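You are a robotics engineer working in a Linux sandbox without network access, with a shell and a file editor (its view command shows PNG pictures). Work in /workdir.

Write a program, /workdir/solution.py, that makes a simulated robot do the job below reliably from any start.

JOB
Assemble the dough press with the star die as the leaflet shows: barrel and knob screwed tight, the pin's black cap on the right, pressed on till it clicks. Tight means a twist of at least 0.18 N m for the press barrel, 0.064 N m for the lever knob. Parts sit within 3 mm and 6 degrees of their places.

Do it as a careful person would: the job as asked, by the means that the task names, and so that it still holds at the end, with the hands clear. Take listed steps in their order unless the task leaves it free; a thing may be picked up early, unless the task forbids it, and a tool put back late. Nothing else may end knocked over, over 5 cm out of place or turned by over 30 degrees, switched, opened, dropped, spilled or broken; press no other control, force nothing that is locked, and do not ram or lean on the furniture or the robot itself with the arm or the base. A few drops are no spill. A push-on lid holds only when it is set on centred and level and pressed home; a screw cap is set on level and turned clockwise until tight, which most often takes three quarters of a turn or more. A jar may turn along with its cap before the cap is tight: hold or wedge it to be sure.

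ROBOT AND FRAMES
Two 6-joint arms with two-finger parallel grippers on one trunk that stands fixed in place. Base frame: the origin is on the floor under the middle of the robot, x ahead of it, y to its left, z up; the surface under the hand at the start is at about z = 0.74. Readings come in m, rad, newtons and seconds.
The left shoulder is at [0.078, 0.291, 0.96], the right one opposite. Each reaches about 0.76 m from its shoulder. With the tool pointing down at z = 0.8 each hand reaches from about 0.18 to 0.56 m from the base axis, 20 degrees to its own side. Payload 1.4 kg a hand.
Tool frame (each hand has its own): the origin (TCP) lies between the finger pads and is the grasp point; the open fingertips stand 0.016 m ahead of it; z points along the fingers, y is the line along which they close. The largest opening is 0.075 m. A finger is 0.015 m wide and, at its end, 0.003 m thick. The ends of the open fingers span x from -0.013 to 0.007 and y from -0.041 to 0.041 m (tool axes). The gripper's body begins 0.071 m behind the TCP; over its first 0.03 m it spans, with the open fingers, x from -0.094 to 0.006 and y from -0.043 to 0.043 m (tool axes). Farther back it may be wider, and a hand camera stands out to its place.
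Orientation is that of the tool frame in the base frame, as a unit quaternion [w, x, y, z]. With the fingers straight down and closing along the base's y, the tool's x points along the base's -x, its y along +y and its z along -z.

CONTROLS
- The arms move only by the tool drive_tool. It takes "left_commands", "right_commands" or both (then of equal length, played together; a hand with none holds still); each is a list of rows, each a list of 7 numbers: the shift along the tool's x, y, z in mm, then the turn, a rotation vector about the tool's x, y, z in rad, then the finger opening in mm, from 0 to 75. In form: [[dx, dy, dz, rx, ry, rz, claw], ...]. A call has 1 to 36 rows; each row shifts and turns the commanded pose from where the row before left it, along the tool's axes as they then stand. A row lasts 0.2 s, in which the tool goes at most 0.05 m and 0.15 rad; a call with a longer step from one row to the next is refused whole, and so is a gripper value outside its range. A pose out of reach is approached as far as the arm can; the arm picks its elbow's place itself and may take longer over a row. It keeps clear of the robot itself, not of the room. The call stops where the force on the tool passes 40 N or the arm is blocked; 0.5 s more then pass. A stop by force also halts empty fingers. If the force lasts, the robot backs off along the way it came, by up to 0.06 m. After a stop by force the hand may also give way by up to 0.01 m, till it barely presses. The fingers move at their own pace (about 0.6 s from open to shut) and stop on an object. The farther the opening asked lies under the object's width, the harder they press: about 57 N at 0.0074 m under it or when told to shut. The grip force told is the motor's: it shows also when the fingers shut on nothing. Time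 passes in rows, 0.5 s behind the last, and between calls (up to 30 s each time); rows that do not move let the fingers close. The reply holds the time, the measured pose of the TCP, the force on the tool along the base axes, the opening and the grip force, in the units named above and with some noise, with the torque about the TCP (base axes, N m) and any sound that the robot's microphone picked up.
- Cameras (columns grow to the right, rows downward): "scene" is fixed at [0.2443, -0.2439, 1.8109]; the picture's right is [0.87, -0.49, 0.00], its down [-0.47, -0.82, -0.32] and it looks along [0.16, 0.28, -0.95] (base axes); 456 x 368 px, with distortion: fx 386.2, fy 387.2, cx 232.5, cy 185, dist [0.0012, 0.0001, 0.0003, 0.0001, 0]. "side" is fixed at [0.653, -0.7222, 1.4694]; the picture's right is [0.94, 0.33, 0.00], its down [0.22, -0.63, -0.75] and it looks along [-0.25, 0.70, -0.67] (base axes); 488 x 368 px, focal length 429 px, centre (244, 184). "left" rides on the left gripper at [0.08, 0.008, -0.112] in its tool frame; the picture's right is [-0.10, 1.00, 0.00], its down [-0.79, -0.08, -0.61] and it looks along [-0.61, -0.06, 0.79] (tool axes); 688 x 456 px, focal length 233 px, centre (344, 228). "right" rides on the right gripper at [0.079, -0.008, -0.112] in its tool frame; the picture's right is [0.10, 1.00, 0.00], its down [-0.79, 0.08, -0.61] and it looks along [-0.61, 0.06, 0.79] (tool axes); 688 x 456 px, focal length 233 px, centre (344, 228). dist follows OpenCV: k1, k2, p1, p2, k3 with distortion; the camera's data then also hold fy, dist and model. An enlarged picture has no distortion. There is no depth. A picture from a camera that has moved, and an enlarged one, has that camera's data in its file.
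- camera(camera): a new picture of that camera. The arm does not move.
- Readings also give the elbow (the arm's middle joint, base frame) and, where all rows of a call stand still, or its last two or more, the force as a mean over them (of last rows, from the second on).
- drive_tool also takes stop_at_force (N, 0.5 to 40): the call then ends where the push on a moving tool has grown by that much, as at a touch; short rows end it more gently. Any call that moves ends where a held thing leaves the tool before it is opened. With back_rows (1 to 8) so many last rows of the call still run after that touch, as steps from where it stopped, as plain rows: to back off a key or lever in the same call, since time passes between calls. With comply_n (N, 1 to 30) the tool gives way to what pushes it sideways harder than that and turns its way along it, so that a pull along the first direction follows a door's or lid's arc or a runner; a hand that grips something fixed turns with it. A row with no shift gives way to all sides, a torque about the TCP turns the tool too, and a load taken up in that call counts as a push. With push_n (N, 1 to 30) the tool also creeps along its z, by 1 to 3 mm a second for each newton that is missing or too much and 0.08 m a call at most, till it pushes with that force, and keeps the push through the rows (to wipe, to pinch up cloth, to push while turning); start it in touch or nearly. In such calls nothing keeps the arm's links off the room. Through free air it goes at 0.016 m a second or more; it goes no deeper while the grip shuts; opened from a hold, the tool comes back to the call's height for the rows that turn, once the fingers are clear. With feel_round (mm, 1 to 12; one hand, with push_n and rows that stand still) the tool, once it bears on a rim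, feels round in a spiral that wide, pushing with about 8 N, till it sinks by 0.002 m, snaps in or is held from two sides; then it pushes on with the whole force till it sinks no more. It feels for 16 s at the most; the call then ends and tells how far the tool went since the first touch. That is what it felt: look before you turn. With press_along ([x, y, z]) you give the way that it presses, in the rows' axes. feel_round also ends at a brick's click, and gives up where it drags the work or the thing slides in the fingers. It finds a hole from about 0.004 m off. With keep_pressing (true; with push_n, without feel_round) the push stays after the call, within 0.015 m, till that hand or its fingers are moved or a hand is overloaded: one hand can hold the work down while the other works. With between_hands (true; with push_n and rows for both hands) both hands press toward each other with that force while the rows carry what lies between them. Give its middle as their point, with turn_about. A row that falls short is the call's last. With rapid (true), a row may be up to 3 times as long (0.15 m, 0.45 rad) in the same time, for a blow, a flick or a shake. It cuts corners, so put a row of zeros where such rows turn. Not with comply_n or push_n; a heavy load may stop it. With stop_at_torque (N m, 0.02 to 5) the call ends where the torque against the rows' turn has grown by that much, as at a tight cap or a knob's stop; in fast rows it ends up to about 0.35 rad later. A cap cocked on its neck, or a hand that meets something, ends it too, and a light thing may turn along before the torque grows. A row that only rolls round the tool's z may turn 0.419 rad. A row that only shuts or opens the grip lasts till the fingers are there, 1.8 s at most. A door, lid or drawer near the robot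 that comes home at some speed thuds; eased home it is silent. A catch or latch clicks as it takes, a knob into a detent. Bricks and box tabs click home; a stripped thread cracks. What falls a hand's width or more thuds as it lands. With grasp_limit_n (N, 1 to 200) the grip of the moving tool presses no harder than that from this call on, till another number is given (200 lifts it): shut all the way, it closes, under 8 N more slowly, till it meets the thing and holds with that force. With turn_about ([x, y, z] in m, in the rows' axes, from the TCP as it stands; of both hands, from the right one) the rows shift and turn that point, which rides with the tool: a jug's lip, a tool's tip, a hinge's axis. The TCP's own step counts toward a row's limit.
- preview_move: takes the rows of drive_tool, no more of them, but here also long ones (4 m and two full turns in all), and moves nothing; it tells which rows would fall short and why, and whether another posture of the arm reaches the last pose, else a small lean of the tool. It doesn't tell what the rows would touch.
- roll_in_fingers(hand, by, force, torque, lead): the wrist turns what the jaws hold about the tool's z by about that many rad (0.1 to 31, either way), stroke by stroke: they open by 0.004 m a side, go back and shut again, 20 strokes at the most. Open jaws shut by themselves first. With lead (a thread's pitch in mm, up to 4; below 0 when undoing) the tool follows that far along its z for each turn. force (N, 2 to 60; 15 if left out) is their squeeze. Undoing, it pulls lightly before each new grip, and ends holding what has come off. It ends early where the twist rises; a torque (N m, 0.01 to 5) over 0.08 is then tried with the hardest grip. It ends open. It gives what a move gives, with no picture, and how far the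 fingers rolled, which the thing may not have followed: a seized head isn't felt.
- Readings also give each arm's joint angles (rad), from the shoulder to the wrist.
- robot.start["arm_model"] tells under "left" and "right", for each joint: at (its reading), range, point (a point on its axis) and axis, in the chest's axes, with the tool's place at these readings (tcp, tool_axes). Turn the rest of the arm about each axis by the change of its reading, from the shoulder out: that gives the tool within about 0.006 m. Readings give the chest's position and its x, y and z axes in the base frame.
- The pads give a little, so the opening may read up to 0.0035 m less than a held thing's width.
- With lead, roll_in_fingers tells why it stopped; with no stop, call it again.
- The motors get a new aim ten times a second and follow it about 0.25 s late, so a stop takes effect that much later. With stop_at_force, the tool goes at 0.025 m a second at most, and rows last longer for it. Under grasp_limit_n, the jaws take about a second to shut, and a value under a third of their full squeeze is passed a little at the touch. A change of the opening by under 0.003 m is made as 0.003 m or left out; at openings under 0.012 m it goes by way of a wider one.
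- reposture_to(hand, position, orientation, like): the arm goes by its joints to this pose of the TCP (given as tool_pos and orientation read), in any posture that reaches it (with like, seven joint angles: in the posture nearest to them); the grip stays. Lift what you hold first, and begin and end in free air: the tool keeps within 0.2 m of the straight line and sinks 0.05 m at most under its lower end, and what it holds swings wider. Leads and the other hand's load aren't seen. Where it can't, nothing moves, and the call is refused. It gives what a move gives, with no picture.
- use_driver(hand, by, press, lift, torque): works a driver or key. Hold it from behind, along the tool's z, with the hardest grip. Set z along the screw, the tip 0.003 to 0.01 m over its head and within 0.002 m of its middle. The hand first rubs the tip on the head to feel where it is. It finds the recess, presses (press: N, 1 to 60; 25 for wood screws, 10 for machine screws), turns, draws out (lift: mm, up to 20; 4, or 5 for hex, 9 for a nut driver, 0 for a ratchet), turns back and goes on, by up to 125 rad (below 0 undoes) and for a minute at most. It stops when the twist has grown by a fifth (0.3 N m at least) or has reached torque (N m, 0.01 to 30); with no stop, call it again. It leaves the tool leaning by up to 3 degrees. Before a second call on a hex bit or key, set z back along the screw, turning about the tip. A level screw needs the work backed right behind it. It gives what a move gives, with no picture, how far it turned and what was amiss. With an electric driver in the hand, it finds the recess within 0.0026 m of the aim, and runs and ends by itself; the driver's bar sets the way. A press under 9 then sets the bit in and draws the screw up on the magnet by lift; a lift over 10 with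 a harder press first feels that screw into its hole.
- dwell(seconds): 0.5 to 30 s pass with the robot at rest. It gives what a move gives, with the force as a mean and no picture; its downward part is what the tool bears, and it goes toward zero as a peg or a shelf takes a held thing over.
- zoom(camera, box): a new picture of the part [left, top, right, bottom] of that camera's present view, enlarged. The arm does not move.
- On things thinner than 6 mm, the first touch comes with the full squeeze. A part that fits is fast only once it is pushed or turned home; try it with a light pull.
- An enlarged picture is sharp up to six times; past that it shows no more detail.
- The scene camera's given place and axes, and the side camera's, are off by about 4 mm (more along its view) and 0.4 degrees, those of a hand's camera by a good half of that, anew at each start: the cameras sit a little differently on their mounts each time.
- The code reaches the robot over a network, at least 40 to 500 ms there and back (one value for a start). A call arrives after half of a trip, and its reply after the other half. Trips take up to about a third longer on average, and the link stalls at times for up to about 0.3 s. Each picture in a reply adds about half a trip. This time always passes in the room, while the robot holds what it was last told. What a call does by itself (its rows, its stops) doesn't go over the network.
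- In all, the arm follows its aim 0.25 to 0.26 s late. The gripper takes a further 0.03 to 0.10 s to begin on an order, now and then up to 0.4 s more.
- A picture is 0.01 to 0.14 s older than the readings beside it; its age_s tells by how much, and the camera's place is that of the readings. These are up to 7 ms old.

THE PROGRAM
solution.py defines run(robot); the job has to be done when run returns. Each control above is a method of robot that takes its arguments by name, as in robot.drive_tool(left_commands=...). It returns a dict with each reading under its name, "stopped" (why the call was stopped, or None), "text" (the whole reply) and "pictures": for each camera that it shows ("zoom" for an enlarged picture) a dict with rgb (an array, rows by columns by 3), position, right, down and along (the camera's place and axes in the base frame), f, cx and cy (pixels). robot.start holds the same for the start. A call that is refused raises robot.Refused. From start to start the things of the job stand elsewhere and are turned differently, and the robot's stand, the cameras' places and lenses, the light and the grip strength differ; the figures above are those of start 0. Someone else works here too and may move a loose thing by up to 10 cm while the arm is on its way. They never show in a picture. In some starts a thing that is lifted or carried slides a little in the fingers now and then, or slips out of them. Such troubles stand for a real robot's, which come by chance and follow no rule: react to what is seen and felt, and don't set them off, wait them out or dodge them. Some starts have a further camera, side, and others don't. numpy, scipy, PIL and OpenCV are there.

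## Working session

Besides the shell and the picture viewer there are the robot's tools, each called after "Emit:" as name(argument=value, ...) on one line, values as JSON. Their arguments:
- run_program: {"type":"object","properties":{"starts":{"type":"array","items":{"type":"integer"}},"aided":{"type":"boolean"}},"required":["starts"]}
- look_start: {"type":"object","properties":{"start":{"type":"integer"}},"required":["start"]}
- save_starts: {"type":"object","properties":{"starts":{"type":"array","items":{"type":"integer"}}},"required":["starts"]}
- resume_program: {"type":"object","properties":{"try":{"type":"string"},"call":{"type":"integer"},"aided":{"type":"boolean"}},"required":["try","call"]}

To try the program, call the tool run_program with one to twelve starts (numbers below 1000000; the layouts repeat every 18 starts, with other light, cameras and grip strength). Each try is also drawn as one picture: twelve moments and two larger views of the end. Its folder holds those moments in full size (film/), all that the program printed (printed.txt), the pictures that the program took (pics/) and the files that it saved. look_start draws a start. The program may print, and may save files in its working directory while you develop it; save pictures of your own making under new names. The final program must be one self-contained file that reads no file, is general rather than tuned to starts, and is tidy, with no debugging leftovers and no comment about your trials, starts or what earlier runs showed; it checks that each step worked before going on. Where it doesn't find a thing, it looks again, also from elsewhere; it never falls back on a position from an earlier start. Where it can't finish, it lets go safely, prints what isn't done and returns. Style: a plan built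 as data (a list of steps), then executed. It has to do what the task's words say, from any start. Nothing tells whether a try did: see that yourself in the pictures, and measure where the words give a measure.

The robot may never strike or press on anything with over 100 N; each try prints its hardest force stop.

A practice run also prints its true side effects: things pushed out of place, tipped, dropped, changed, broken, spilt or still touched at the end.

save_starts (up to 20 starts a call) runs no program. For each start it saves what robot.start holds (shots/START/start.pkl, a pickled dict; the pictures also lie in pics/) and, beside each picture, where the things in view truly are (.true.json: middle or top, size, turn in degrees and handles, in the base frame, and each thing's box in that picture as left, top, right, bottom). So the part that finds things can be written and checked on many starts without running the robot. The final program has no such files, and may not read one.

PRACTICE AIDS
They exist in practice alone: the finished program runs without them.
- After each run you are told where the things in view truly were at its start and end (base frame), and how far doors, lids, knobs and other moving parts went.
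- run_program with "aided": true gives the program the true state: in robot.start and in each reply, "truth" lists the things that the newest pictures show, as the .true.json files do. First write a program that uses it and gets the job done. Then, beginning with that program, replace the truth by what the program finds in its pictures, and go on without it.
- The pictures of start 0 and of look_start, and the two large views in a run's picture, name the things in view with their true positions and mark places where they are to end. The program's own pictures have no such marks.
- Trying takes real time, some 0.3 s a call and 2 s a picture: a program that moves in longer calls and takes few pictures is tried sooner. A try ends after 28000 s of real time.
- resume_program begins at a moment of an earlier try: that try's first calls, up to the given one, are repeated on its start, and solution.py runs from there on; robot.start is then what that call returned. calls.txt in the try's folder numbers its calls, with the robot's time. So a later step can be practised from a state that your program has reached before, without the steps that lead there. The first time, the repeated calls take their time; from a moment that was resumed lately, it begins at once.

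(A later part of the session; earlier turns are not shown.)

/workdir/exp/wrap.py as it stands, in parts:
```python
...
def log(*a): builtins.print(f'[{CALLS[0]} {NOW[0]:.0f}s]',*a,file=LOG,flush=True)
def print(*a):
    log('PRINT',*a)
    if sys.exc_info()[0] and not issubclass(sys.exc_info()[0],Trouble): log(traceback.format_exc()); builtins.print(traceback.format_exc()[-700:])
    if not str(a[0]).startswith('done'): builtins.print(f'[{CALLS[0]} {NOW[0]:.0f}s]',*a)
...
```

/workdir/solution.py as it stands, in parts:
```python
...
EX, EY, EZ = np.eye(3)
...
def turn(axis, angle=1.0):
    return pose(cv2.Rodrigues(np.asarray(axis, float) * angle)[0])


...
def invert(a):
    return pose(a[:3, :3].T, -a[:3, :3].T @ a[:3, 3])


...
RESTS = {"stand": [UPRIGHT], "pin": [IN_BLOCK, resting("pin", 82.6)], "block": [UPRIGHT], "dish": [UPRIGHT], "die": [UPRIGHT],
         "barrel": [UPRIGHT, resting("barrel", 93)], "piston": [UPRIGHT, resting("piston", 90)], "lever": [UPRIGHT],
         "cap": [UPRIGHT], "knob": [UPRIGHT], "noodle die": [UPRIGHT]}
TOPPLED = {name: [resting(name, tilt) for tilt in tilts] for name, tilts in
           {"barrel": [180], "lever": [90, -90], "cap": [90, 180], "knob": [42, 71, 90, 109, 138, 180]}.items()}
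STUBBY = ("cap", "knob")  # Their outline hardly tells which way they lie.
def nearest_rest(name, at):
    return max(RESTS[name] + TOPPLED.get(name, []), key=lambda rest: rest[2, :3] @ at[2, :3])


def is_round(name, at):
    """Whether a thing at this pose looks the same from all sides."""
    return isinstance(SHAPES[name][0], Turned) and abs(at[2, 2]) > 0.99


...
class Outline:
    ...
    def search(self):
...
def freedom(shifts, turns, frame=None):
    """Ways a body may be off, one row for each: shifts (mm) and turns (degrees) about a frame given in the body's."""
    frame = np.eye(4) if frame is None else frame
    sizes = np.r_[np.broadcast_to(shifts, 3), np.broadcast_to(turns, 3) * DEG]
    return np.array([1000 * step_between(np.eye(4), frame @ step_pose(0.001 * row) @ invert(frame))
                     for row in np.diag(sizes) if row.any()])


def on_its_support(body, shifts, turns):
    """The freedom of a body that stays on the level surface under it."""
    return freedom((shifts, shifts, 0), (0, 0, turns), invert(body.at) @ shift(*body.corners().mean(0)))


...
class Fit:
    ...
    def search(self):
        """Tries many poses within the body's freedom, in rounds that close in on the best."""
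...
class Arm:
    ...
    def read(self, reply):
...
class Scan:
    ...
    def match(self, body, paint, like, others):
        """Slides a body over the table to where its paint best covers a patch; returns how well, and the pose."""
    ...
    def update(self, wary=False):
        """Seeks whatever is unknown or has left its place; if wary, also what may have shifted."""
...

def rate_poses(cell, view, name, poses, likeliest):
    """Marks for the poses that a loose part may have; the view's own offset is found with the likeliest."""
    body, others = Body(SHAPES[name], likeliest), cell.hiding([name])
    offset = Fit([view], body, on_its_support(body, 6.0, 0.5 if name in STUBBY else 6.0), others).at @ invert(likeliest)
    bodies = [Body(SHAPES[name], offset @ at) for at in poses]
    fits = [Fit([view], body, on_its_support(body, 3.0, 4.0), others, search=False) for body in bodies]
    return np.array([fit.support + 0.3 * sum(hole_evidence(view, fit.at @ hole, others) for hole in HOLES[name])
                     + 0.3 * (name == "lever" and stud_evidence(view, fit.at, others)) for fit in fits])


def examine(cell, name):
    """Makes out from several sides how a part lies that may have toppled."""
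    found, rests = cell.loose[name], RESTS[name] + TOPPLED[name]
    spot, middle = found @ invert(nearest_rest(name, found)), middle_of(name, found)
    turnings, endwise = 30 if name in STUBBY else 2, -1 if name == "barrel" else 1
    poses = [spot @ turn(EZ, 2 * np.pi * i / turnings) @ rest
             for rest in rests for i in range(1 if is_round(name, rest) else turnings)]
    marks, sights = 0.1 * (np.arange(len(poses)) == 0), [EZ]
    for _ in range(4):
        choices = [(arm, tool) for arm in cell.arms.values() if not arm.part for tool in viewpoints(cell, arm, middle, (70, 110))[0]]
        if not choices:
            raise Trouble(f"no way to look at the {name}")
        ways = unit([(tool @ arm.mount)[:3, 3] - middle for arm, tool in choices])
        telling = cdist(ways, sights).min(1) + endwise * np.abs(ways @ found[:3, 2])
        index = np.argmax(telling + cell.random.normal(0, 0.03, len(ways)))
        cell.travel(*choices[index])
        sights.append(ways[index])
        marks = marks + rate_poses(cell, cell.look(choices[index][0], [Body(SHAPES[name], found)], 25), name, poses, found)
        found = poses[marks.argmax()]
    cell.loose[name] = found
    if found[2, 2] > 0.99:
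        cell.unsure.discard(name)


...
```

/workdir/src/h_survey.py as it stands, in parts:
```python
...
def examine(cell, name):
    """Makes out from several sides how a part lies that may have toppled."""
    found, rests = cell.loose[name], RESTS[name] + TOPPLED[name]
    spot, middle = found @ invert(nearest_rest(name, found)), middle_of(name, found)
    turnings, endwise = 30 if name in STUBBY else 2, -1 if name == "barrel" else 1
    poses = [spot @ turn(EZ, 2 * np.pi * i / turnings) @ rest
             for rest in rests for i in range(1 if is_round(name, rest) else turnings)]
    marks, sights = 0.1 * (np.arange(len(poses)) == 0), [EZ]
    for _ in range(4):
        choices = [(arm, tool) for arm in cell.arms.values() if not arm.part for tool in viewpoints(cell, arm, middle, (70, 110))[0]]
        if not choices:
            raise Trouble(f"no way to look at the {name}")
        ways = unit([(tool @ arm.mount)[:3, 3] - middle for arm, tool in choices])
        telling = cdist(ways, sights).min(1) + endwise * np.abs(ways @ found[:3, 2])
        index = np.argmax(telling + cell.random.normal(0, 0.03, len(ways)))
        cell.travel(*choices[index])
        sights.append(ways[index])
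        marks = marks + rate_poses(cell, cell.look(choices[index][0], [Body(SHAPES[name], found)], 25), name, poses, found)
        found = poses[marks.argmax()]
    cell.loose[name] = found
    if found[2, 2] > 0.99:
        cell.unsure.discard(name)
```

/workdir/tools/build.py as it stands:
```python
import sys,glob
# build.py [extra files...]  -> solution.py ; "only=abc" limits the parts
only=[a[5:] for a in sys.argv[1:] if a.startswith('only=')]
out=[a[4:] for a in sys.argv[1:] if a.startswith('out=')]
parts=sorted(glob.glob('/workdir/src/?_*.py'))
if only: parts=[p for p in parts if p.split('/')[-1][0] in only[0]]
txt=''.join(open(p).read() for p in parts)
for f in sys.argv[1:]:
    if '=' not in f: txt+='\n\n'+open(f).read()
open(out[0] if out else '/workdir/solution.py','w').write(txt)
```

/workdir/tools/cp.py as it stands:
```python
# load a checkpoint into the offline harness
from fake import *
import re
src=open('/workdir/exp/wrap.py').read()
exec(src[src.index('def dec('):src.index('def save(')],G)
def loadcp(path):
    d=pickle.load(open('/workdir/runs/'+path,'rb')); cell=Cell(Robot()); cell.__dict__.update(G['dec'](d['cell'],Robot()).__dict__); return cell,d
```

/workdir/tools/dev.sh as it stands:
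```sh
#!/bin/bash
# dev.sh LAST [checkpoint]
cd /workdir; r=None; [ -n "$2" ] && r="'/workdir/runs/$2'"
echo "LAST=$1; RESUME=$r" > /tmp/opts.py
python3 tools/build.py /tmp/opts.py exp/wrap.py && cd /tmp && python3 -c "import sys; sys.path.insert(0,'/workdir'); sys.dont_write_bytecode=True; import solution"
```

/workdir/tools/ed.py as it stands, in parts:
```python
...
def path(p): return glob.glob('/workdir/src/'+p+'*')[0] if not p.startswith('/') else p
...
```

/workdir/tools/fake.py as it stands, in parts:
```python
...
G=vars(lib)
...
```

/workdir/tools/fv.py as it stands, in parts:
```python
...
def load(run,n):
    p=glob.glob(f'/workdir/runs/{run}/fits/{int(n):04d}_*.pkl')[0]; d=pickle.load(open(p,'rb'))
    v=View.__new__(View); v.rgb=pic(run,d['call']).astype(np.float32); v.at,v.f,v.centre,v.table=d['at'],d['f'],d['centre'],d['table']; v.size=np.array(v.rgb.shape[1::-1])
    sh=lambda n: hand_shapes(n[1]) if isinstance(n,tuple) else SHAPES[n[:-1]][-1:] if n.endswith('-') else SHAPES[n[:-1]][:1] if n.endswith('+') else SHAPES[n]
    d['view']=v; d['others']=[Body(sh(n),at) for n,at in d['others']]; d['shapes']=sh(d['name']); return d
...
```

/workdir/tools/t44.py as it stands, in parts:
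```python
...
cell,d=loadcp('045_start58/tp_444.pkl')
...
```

```bash
cd /workdir; tools/py fv.py 047_start70 2 0.9 369 370 379 380 384 385; grep -E "barrel" runs/047_start70/log.txt | awk '{n=substr($1,2)+0; if(n>=546&&n<=562 || n>=586 && n<=624) print}' | sed -E 's/ +/ /g; s/ sd .*\]//' | cut -c1-130
```

```text
[546 1053s] fit 0344_barrel BAD sup 0.39 cov 0.79 n 327 f 413 moved [-1.4 7.4 8.5 6.8 0. 0.3] sight
[546 1053s] TROUBLE the barrel is not where it was see_loose<put_down<fetch<drop_in
[546 1053s] put_down <barrel right hold 41 mark 0.09 rest (array([378., 210., 768.]), 93)> -> None 
[551 1058s] fit 0357_barrel BAD sup 0.23 cov 0.89 n 212 f 2518 moved [ 5.3 1. 0. -0. 0. -0. ] locate
[551 1058s] fit 0358_barrel BAD sup 0.22 cov 0.90 n 217 f 2518 moved [-6.5 1.9 0. 0. 0. 0. ] locate
[556 1065s] fit 0359_barrel BAD sup 0.23 cov 0.90 n 212 f 2518 moved [ 3.9 3.9 0. -0. 0. -0. ] locate
[556 1065s] fit 0360_barrel BAD sup 0.21 cov 0.90 n 216 f 2518 moved [-4.9 4.6 0. 0. 0. 0. ] locate
[559 1068s] fit 0361_barrel ok sup 0.96 cov 0.82 n 146 f 697 moved [-0.3 1.3 6.1 0.1 0. 0. ] locate
[559 1068s] fit 0362_barrel ok sup 0.53 cov 0.77 n 143 f 697 moved [ 0.4 1.9 -6.8 2.1 0. 0.1] locate
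[559 1068s] fit 0363_barrel BAD sup 0.24 cov 0.69 n 141 f 697 moved [3.5 6.3 0. 0. 0. 0. ] locate
[559 1068s] fit 0364_barrel BAD sup 0.34 cov 0.72 n 161 f 697 moved [ 1.9 -0.1 0. -0. 0. -0. ] locate
[559 1068s] fit 0365_barrel BAD sup 0.19 cov 0.72 n 107 f 697 moved [-0.2 -0.1 3.5 5.8 -0. 0.3] locate
[559 1068s] fit 0366_barrel ok sup 0.44 cov 0.71 n 158 f 697 moved [-0.7 3.4 13.3 -2. -0. -0.1] locate
[586 1125s] fit 0403_barrel BAD sup 0.23 cov 0.89 n 212 f 2518 moved [ 5.3 1.1 0. -0. 0. -0. ] locate
[586 1125s] fit 0404_barrel BAD sup 0.21 cov 0.90 n 217 f 2518 moved [-6.2 2.3 0. 0. 0. 0. ] locate
[586 1125s] STEP 6 set the barrel on the neck cpu 300
[588 1125s] fit 0405_barrel BAD sup 0.23 cov 0.89 n 212 f 2518 moved [ 5.3 0.9 0. -0. 0. -0. ] locate
[588 1125s] fit 0406_barrel BAD sup 0.21 cov 0.90 n 216 f 2518 moved [-5. 4.4 0. 0. 0. 0. ] locate
[591 1125s] fit 0419_barrel BAD sup 0.23 cov 0.89 n 212 f 2518 moved [ 5.3 0.9 0. -0. 0. -0. ] locate
[591 1125s] fit 0420_barrel BAD sup 0.22 cov 0.89 n 217 f 2518 moved [-6.7 1.9 0. 0. 0. 0. ] locate
[596 1134s] fit 0421_barrel BAD sup 0.23 cov 0.89 n 212 f 2518 moved [ 5.3 0.9 0. -0. 0. -0. ] locate
[596 1134s] fit 0422_barrel BAD sup 0.21 cov 0.90 n 216 f 2518 moved [-4.8 4.5 0. 0. 0. 0. ] locate
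[599 1138s] fit 0423_barrel ok sup 0.95 cov 0.79 n 139 f 697 moved [-0.1 -0.6 2.5 -0.7 0. -0. ] locate
[599 1138s] fit 0424_barrel ok sup 0.47 cov 0.74 n 139 f 697 moved [-0. -1.7 0.3 1.4 0. 0.1] locate
[599 1138s] fit 0425_barrel BAD sup 0.26 cov 0.67 n 155 f 697 moved [ 2.5 -3.8 0. 0. 0. 0. ] locate
[599 1138s] fit 0426_barrel BAD sup 0.24 cov 0.67 n 143 f 697 moved [-4.8 -6.4 0. 0. 0. -0. ] locate
[604 1149s] fit 0427_barrel BAD sup 0.30 cov 0.73 n 319 f 697 moved [ -0.5 -11.9 9.8 0.9 -0. 0. ] rate_poses
[604 1149s] fit 0428_barrel BAD sup 0.11 cov 0.55 n 336 f 697 moved [-1.2 -0.9 0. -0. 0. 0. ] rate_poses
[604 1149s] fit 0429_barrel BAD sup 0.30 cov 0.73 n 320 f 697 moved [-0. 0.5 0. 0.8 0. 0. ] rate_poses
[604 1149s] fit 0430_barrel BAD sup 0.33 cov 0.69 n 347 f 697 moved [ 0. 2.7 -0.3 2.7 -0. 0.1] rate_poses
[604 1149s] fit 0431_barrel BAD sup 0.12 cov 0.54 n 366 f 697 moved [ 5. -0. 0. 0. -0. 0.] rate_poses
[606 1152s] fit 0432_barrel BAD sup 0.41 cov 0.71 n 383 f 668 moved [ 0.1 8.4 -2.4 3.4 -0. 0.2] rate_poses
[606 1152s] fit 0433_barrel BAD sup 0.13 cov 0.57 n 377 f 668 moved [ 1.9 2. 0. 0. -0. -0. ] rate_poses
[606 1152s] fit 0434_barrel BAD sup 0.27 cov 0.74 n 400 f 668 moved [-0.1 -0.9 1.4 -2.8 -0. -0.1] rate_poses
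[606 1152s] fit 0435_barrel BAD sup 0.40 cov 0.71 n 385 f 668 moved [-0. 2. 0.6 2.2 -0. 0.1] rate_poses
[606 1152s] fit 0436_barrel BAD sup 0.08 cov 0.56 n 397 f 668 moved [ 1.1 0.3 0. 0. -0. 0. ] rate_poses
[609 1162s] fit 0437_barrel BAD sup 0.34 cov 0.84 n 405 f 672 moved [-0.2 6.3 4.5 0.6 -0. 0. ] rate_poses
[609 1162s] fit 0438_barrel BAD sup 0.07 cov 0.66 n 382 f 672 moved [ 0.5 1.1 0. 0. -0. -0. ] rate_poses
[609 1162s] fit 0439_barrel BAD sup 0.36 cov 0.82 n 371 f 672 moved [-0.1 1.6 1.2 1.1 -0. 0.1] rate_poses
[609 1162s] fit 0440_barrel BAD sup 0.35 cov 0.83 n 405 f 672 moved [-0. 0.3 0. 0.6 0. 0. ] rate_poses
[609 1162s] fit 0441_barrel BAD sup 0.08 cov 0.63 n 414 f 672 moved [-0.4 0.2 0. 0. -0. 0. ] rate_poses
[612 1171s] fit 0442_barrel BAD sup 0.34 cov 0.77 n 343 f 697 moved [-0. 10.7 0.8 -0.9 0. -0. ] rate_poses
[612 1171s] fit 0443_barrel BAD sup 0.24 cov 0.70 n 352 f 697 moved [-0.2 -1. 0. -0. 0. 0. ] rate_poses
[612 1171s] fit 0444_barrel ok sup 0.51 cov 0.79 n 348 f 697 moved [-0.1 -0.2 1.7 2.5 -0. 0.1] rate_poses
[612 1171s] fit 0445_barrel BAD sup 0.34 cov 0.77 n 343 f 697 moved [-0. -0.6 0. -0.9 -0. -0. ] rate_poses
[612 1171s] fit 0446_barrel BAD sup 0.20 cov 0.68 n 382 f 697 moved [ 2.6 -0.6 0. -0. 0. -0. ] rate_poses
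[612 1171s] examine barrel -> None 
[612 1171s] plan_haul barrel .. -> <barrel left hold 13 mark 0.55 rest None> 
[615 1180s] fit 0447_barrel ok sup 0.89 cov 0.98 n 258 f 681 moved [ 1.5 -4.3 -7.2 1.6 0.1 -0. ] sight
[621 1188s] fit 0448_barrel ok sup 0.97 cov 0.95 n 248 f 496 moved [ 1.1 -0.7 -0.8 0.2 -0. -0. ] sight
[624 1192s] fit 0449_barrel ok sup 0.87 cov 0.94 n 258 f 570 moved [ 1.1 -0.9 -0. 0.2 -0.1 -0. ] see_load
[624 1192s] pick <barrel left hold 13 mark 0.55 rest None> -> None 
```

View /workdir/view/a.png

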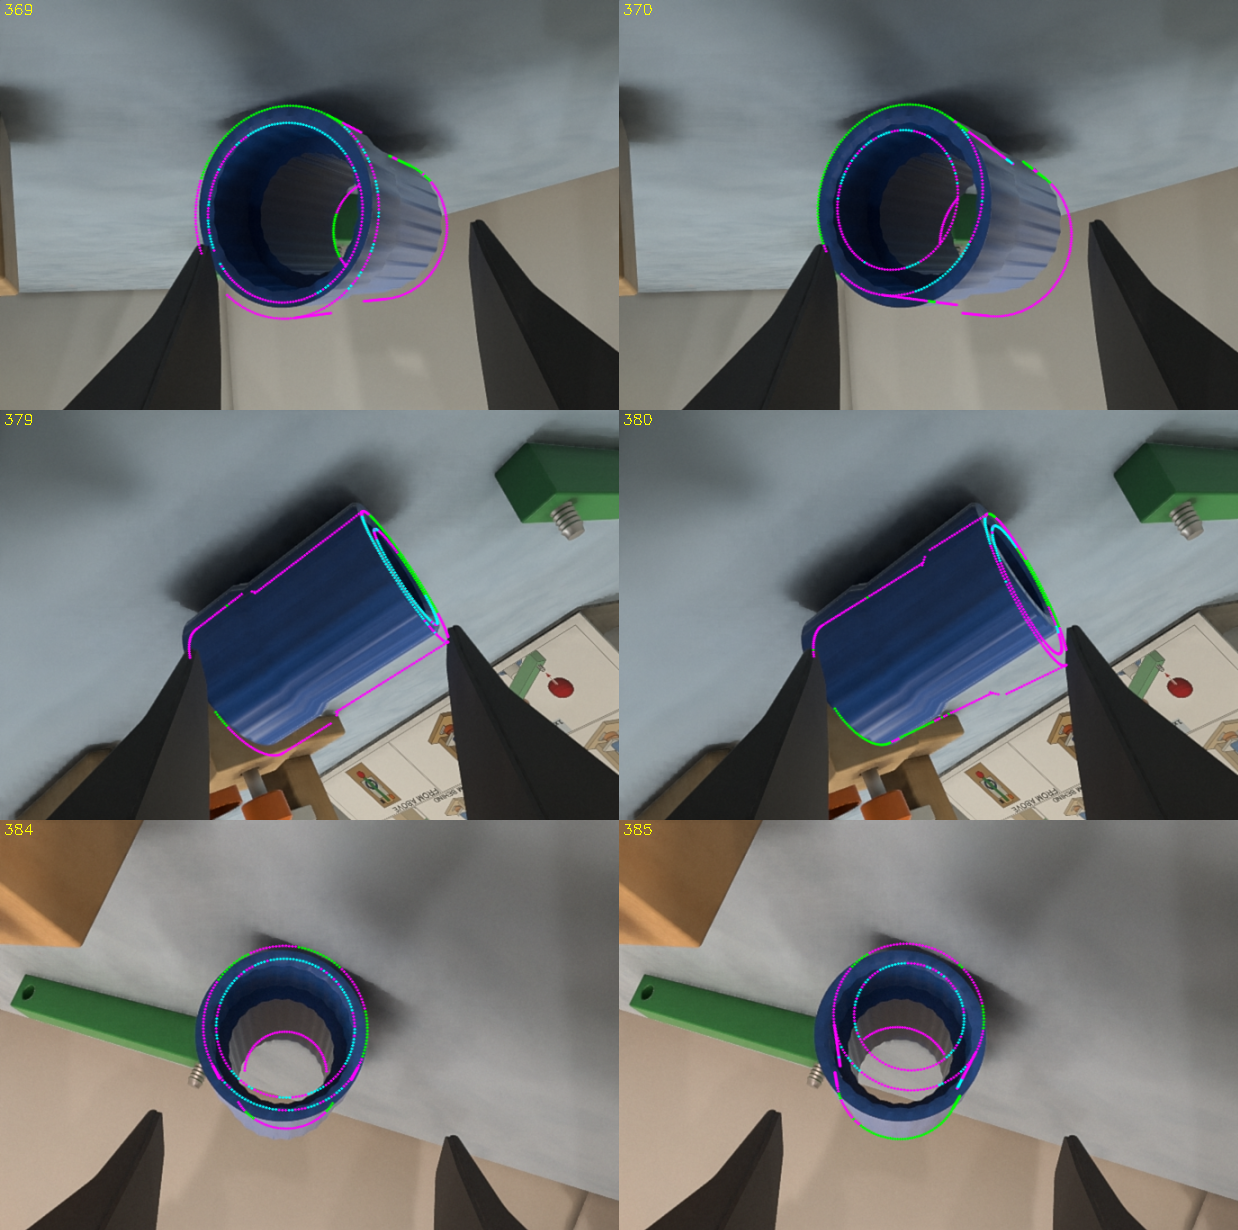

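```bash
cd /workdir; cat > /tmp/e1.py <<'EOF'
import sys; sys.path.insert(0,'/workdir/tools'); from ed import *
sub('e_vision','''def on_its_support(body, shifts, turns):
    """The freedom of a body that stays on the level surface under it."""
    return freedom((shifts, shifts, 0), (0, 0, turns),''','''def on_its_support(body, shifts, turns, rise=0.0):
    """The freedom of a body that stays on the level surface under it, whose height may be off by rise."""
    return freedom((shifts, shifts, rise), (0, 0, turns),''')
sub('h_survey','''0.5 if name in STUBBY else 6.0), others)''','''0.5 if name in STUBBY else 6.0, 3.0), others)''')
EOF
python3 /tmp/e1.py; python3 tools/build.py; cat > tools/t51.py <<'EOF'
from cp import *
import fv, time, glob, re
np.set_printoptions(precision=2,suppress=True,linewidth=200)
class C:
    def __init__(s,o): s.o=o
    def hiding(s,w): return s.o
old_src=open('/workdir/runs/047_start70/solution.py').read()
a=old_src.index('def rate_poses'); b=old_src.index('def examine')
H=dict(G); exec(old_src[a:b],H)
for logf in sorted(glob.glob('/workdir/runs/04[0-7]_*/log.txt')):
    run=logf.split('/')[-2]; groups=[]; last=None; cur=[]
    for l in open(logf):
        m=re.match(r'\[(\d+) .*fit (\d+)_(\w+) .*rate_poses$',l.strip())
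        if m and m[1]!=last: cur.append((int(m[2]),m[3])); last=m[1]
        if re.search(r'\] +examine ',l) and cur: groups.append(cur); cur=[]
    for g in groups:
        name=g[0][1]
        try: d=fv.load(run,g[0][0])
        except Exception as e: print(run,'?',e); continue
        found=d['guess']; rests=RESTS[name]+TOPPLED[name]; spot=found@invert(nearest_rest(name,found)); T=30 if name in STUBBY else 2
        poses=[spot@turn(EZ,2*np.pi*i/T)@rest for rest in rests for i in range(1 if is_round(name,rest) else T)]
        out=[]
        for f in (H['rate_poses'],rate_poses):
            marks=0.1*(np.arange(len(poses))==0); fo=found
            for n,_ in g:
                d=fv.load(run,n); v=G['View'].__new__(G['View']); v.__dict__.update(d['view'].__dict__)
                oth=[G['Body'](G['hand_shapes'](75.0),o.at) for o in d['others'] if o.shapes[-1].paint=='hand']
                marks=marks+f(C(oth),v,name,poses,fo); fo=poses[marks.argmax()]
            ax=np.array([p[:3,2 if name!='lever' else 1] for p in poses]); far=(ax@ax[marks.argmax()]<0.7)|(np.array([p[2,0]*fo[2,0] for p in poses])<-0.5)|((np.array([p[2,2] for p in poses])-fo[2,2])**2>0.5)
            out.append(f'best {marks.argmax():3d} z {fo[:3,2]} mark {marks.max():.2f} margin {marks.max()-marks[far].max():.2f}')
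        print(run,name,*out,sep=' | ',flush=True)
EOF
timeout 560 tools/py t51.py
```

```text
040_start42 | lever | best   3 z [0.95 0.3  0.  ] mark 1.81 margin 0.12 | best   3 z [0.95 0.3  0.  ] mark 1.91 margin 0.13
040_start42 | lever | best   5 z [0.96 0.29 0.  ] mark 4.45 margin 0.91 | best   5 z [0.96 0.29 0.  ] mark 4.55 margin 0.88
040_start42 | lever | best   4 z [-0.17  0.99  0.  ] mark 4.77 margin 1.01 | best   4 z [-0.17  0.99  0.  ] mark 4.83 margin 0.95
040_start42 | lever | best   0 z [0. 0. 1.] mark 4.27 margin 2.47 | best   0 z [0. 0. 1.] mark 4.39 margin 2.53
040_start47 | lever | best   4 z [-0.61  0.79  0.  ] mark 3.79 margin 0.73 | best   4 z [-0.61  0.79  0.  ] mark 4.77 margin 0.90
040_start47 | lever | best   4 z [-1. -0.  0.] mark 3.89 margin 0.21 | best   4 z [-1. -0.  0.] mark 4.34 margin 0.22
040_start47 | lever | best   0 z [0. 0. 1.] mark 3.65 margin 1.96 | best   0 z [0. 0. 1.] mark 3.59 margin 1.95
041_start39 | cap | best   0 z [0. 0. 1.] mark 3.84 margin 1.15 | best   0 z [0. 0. 1.] mark 3.92 margin 1.16
041_start48 | lever | best   4 z [-0.92  0.4   0.  ] mark 4.32 margin 0.95 | best   4 z [-0.92  0.4   0.  ] mark 4.42 margin 0.92
041_start48 | lever | best   4 z [-0.17 -0.99  0.  ] mark 4.66 margin 0.30 | best   4 z [-0.17 -0.99  0.  ] mark 5.08 margin 0.66
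041_start48 | lever | best   0 z [0. 0. 1.] mark 3.94 margin 1.58 | best   0 z [0. 0. 1.] mark 4.10 margin 1.70
043_start45 | lever | best   4 z [0.1  0.99 0.  ] mark 3.95 margin 0.89 | best   4 z [0.1  0.99 0.  ] mark 3.74 margin 0.93
043_start45 | lever | best   4 z [-0.18  0.98  0.  ] mark 4.05 margin 0.99 | best   4 z [-0.18  0.98  0.  ] mark 4.52 margin 1.01
043_start45 | lever | best   0 z [0. 0. 1.] mark 3.84 margin 1.79 | best   0 z [0. 0. 1.] mark 4.17 margin 1.84
043_start45 | cap | best  31 z [ 0. -0. -1.] mark 4.87 margin 1.55 | best  31 z [ 0. -0. -1.] mark 5.25 margin 1.57
043_start45 | cap | best   1 z [1.   0.02 0.  ] mark 4.35 margin 1.35 | best   1 z [1.   0.02 0.  ] mark 4.39 margin 1.36
043_start45 | cap | best   1 z [-0.  1.  0.] mark 2.66 margin 0.94 | best   1 z [-0.  1.  0.] mark 3.75 margin 1.24
043_start45 | cap | best  31 z [ 0. -0. -1.] mark 4.80 margin 1.52 | best  31 z [ 0. -0. -1.] mark 5.23 margin 1.59
043_start45 | cap | best   1 z [ 1.   -0.01  0.  ] mark 4.40 margin 1.34 | best   1 z [ 1.   -0.01  0.  ] mark 4.62 margin 1.49
043_start45 | cap | best   1 z [0. 1. 0.] mark 1.59 margin 0.47 | best   1 z [0. 1. 0.] mark 2.23 margin 0.84
043_start54 | cap | best  31 z [ 0. -0. -1.] mark 5.13 margin 1.60 | best  31 z [ 0. -0. -1.] mark 5.15 margin 1.60
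043_start54 | cap | best   1 z [ 1.   -0.03  0.  ] mark 4.43 margin 1.43 | best   1 z [ 1.   -0.03  0.  ] mark 4.64 margin 1.53
043_start54 | cap | best  30 z [0.2  0.98 0.  ] mark 3.10 margin 1.01 | best   1 z [-0.01  1.    0.  ] mark 3.76 margin 1.24
043_start54 | knob | best  76 z [-0.96 -0.29  0.  ] mark 3.40 margin 0.63 | best  76 z [-0.96 -0.29  0.  ] mark 2.82 margin 0.25
044_start57 | barrel | best   1 z [ 0.83  0.55 -0.05] mark 2.28 margin 1.18 | best   1 z [ 0.83  0.55 -0.05] mark 2.92 margin 1.62
044_start57 | barrel | best   1 z [ 1.   -0.   -0.05] mark 2.91 margin 1.43 | best   1 z [ 1.   -0.   -0.05] mark 3.44 margin 1.96
044_start60 | barrel | best   1 z [-0.59  0.8  -0.05] mark 2.64 margin 0.99 | best   1 z [-0.59  0.8  -0.05] mark 3.52 margin 1.97
045_start58 | cap | best  31 z [ 0. -0. -1.] mark 4.57 margin 1.27 | best  31 z [ 0. -0. -1.] mark 4.59 margin 1.26
045_start58 | cap | best  31 z [ 0. -0. -1.] mark 4.49 margin 1.21 | best  31 z [ 0. -0. -1.] mark 4.56 margin 1.22
045_start58 | cap | best  31 z [ 0. -0. -1.] mark 4.86 margin 1.43 | best  31 z [ 0. -0. -1.] mark 4.86 margin 1.47
045_start58 | cap | best  31 z [ 0. -0. -1.] mark 4.88 margin 1.46 | best  31 z [ 0. -0. -1.] mark 4.88 margin 1.43
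045_start58 | cap | best  31 z [ 0. -0. -1.] mark 4.65 margin 1.25 | best  31 z [ 0. -0. -1.] mark 4.64 margin 1.27
045_start58 | cap | best  31 z [ 0. -0. -1.] mark 4.58 margin 1.18 | best  31 z [ 0. -0. -1.] mark 4.65 margin 1.23
045_start64 | cap | best   0 z [ 0. -0.  1.] mark 3.79 margin 1.19 | best   0 z [ 0. -0.  1.] mark 3.83 margin 1.14
046_start58 | cap | best  31 z [ 0. -0. -1.] mark 4.57 margin 1.45 | best  31 z [ 0. -0. -1.] mark 4.57 margin 1.30
046_start58 | cap | best  31 z [ 0. -0. -1.] mark 4.29 margin 1.05 | best  31 z [ 0. -0. -1.] mark 4.42 margin 1.25
046_start58 | cap | best   1 z [-0.87  0.5   0.  ] mark 3.73 margin 1.13 | best   1 z [-0.87  0.5   0.  ] mark 3.77 margin 1.13
046_start58 | cap | best   1 z [-0.86  0.51  0.  ] mark 3.59 margin 1.27 | best   1 z [-0.86  0.51  0.  ] mark 3.69 margin 1.30
047_start68 | lever | best   1 z [0. 0. 1.] mark 1.95 margin 0.15 | best   0 z [0. 0. 1.] mark 2.08 margin 0.24
047_start68 | cap | best   0 z [0. 0. 1.] mark 2.93 margin 1.12 | best   0 z [0. 0. 1.] mark 2.97 margin 1.13
047_start68 | cap | best   0 z [0. 0. 1.] mark 3.55 margin 1.19 | best   0 z [0. 0. 1.] mark 3.73 margin 1.20
047_start70 | barrel | best   1 z [ 0.04  1.   -0.05] mark 1.58 margin 0.13 | best   1 z [ 0.04  1.   -0.05] mark 3.26 margin 1.77
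047_start70 | barrel | best   1 z [ 0.04  1.   -0.05] mark 1.72 margin 0.14 | best   1 z [ 0.04  1.   -0.05] mark 3.23 margin 1.65
047_start70 | barrel | best   1 z [ 0.04  1.   -0.05] mark 1.26 margin 0.11 | best   1 z [ 0.04  1.   -0.05] mark 3.25 margin 1.53
047_start70 | barrel | best   2 z [-0.5  -0.86 -0.05] mark 1.36 margin 0.26 | best   1 z [ 0.5   0.86 -0.05] mark 2.99 margin 1.85
047_start70 | barrel | best   1 z [ 0.49  0.87 -0.05] mark 1.45 margin 0.02 | best   1 z [ 0.49  0.87 -0.05] mark 3.15 margin 1.91
```

```bash
cd /workdir; cat > /tmp/e1.py <<'EOF'
import sys; sys.path.insert(0,'/workdir/tools'); from ed import *
sub('h_survey','''    turnings, endwise = 30 if name in STUBBY else 2, -1 if name == "barrel" else 1
''','''    turnings = 30 if name in STUBBY else 2
''')
sub('h_survey','''        telling = cdist(ways, sights).min(1) + endwise * np.abs(ways @ found[:3, 2])
        index = np.argmax(telling + cell.random.normal(0, 0.03, len(ways)))
''','''        index = np.argmax(cdist(ways, sights).min(1) + np.abs(ways @ found[:3, 2]) + cell.random.normal(0, 0.03, len(ways)))
''')
EOF
python3 /tmp/e1.py; python3 tools/build.py; python3 /tmp/unused.py; (timeout 280 tools/py fake.py -q 0 3 16 > /tmp/f1.txt 2>&1 &  timeout 280 tools/py fake.py -q 6 12 9 > /tmp/f2.txt 2>&1; wait); tail -12 /tmp/f1.txt /tmp/f2.txt | cut -c1-200; tools/dev.sh 99
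```

```text
unused def run
edges 212 {'step', 'eye'}
tail: option used in invalid context -- 1
```

```bash
cd /workdir; tail -n 12 /tmp/f1.txt | cut -c1-200; tail -n 12 /tmp/f2.txt | cut -c1-200; sed -n 205,222p src/e_vision.py >/dev/null; python3 tools/build.py; sed -n 205,235p solution.py; tools/dev.sh 99
```

```text
LAYOUT 0 cpu 20s move 603s stand [ 470.   70. -105.] carries 1 rests 1

LAYOUT 3 cpu 31s move 653s stand [ 470.   30. -105.] carries 2 rests 1

LAYOUT 16 cpu 37s move 666s stand [ 460.  -10. -105.] carries 2 rests 3

LAYOUT 6 cpu 26s move 618s stand [ 480.   30. -101.] carries 2 rests 1

LAYOUT 12 cpu 41s move 690s stand [ 430.   40. -109.] carries 2 rests 2

LAYOUT 9 cpu 26s move 600s stand [ 490.  120. -113.] carries 1 rests 1


    def distance(self, points):
        return (points @ self.planes[:, :3].T + self.planes[:, 3]).max(1)

    def balls(self):
        return points_as_balls(self.corners)

    def edges(self, eye, step):
        return []


class Block(Convex):
    """A box with slightly rounded edges."""

    def __init__(self, paint, x, y, z, rounding=0.5, plain=False):
        self.paint, self.rounding, self.plain = paint, rounding, plain
        self.low, self.high = np.array([x, y, z], float).T
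        self.corners = self.section = np.array(list(itertools.product(x, y, z)), float)
        self.planes = np.r_[np.c_[np.eye(3), -self.high], np.c_[-np.eye(3), self.low]]

    def distance(self, points):
        d = np.maximum(self.low - points, points - self.high)
        return np.linalg.norm(np.maximum(d, 0), axis=1) + np.minimum(d.max(1), 0)

    def balls(self):
        sides = [(a, b) for a, b in itertools.combinations(self.corners, 2) if (a != b).sum() == 1]
        return points_as_balls(np.concatenate([self.corners] + [along_line(a, b, 14)[0] for a, b in sides]))

    def edges(self, eye, step):
        out, core = [], (self.low + self.rounding, self.high - self.rounding)
        for k, i, j in itertools.product(range(3), (0, 1), (0, 1)) if not self.plain else ():
```

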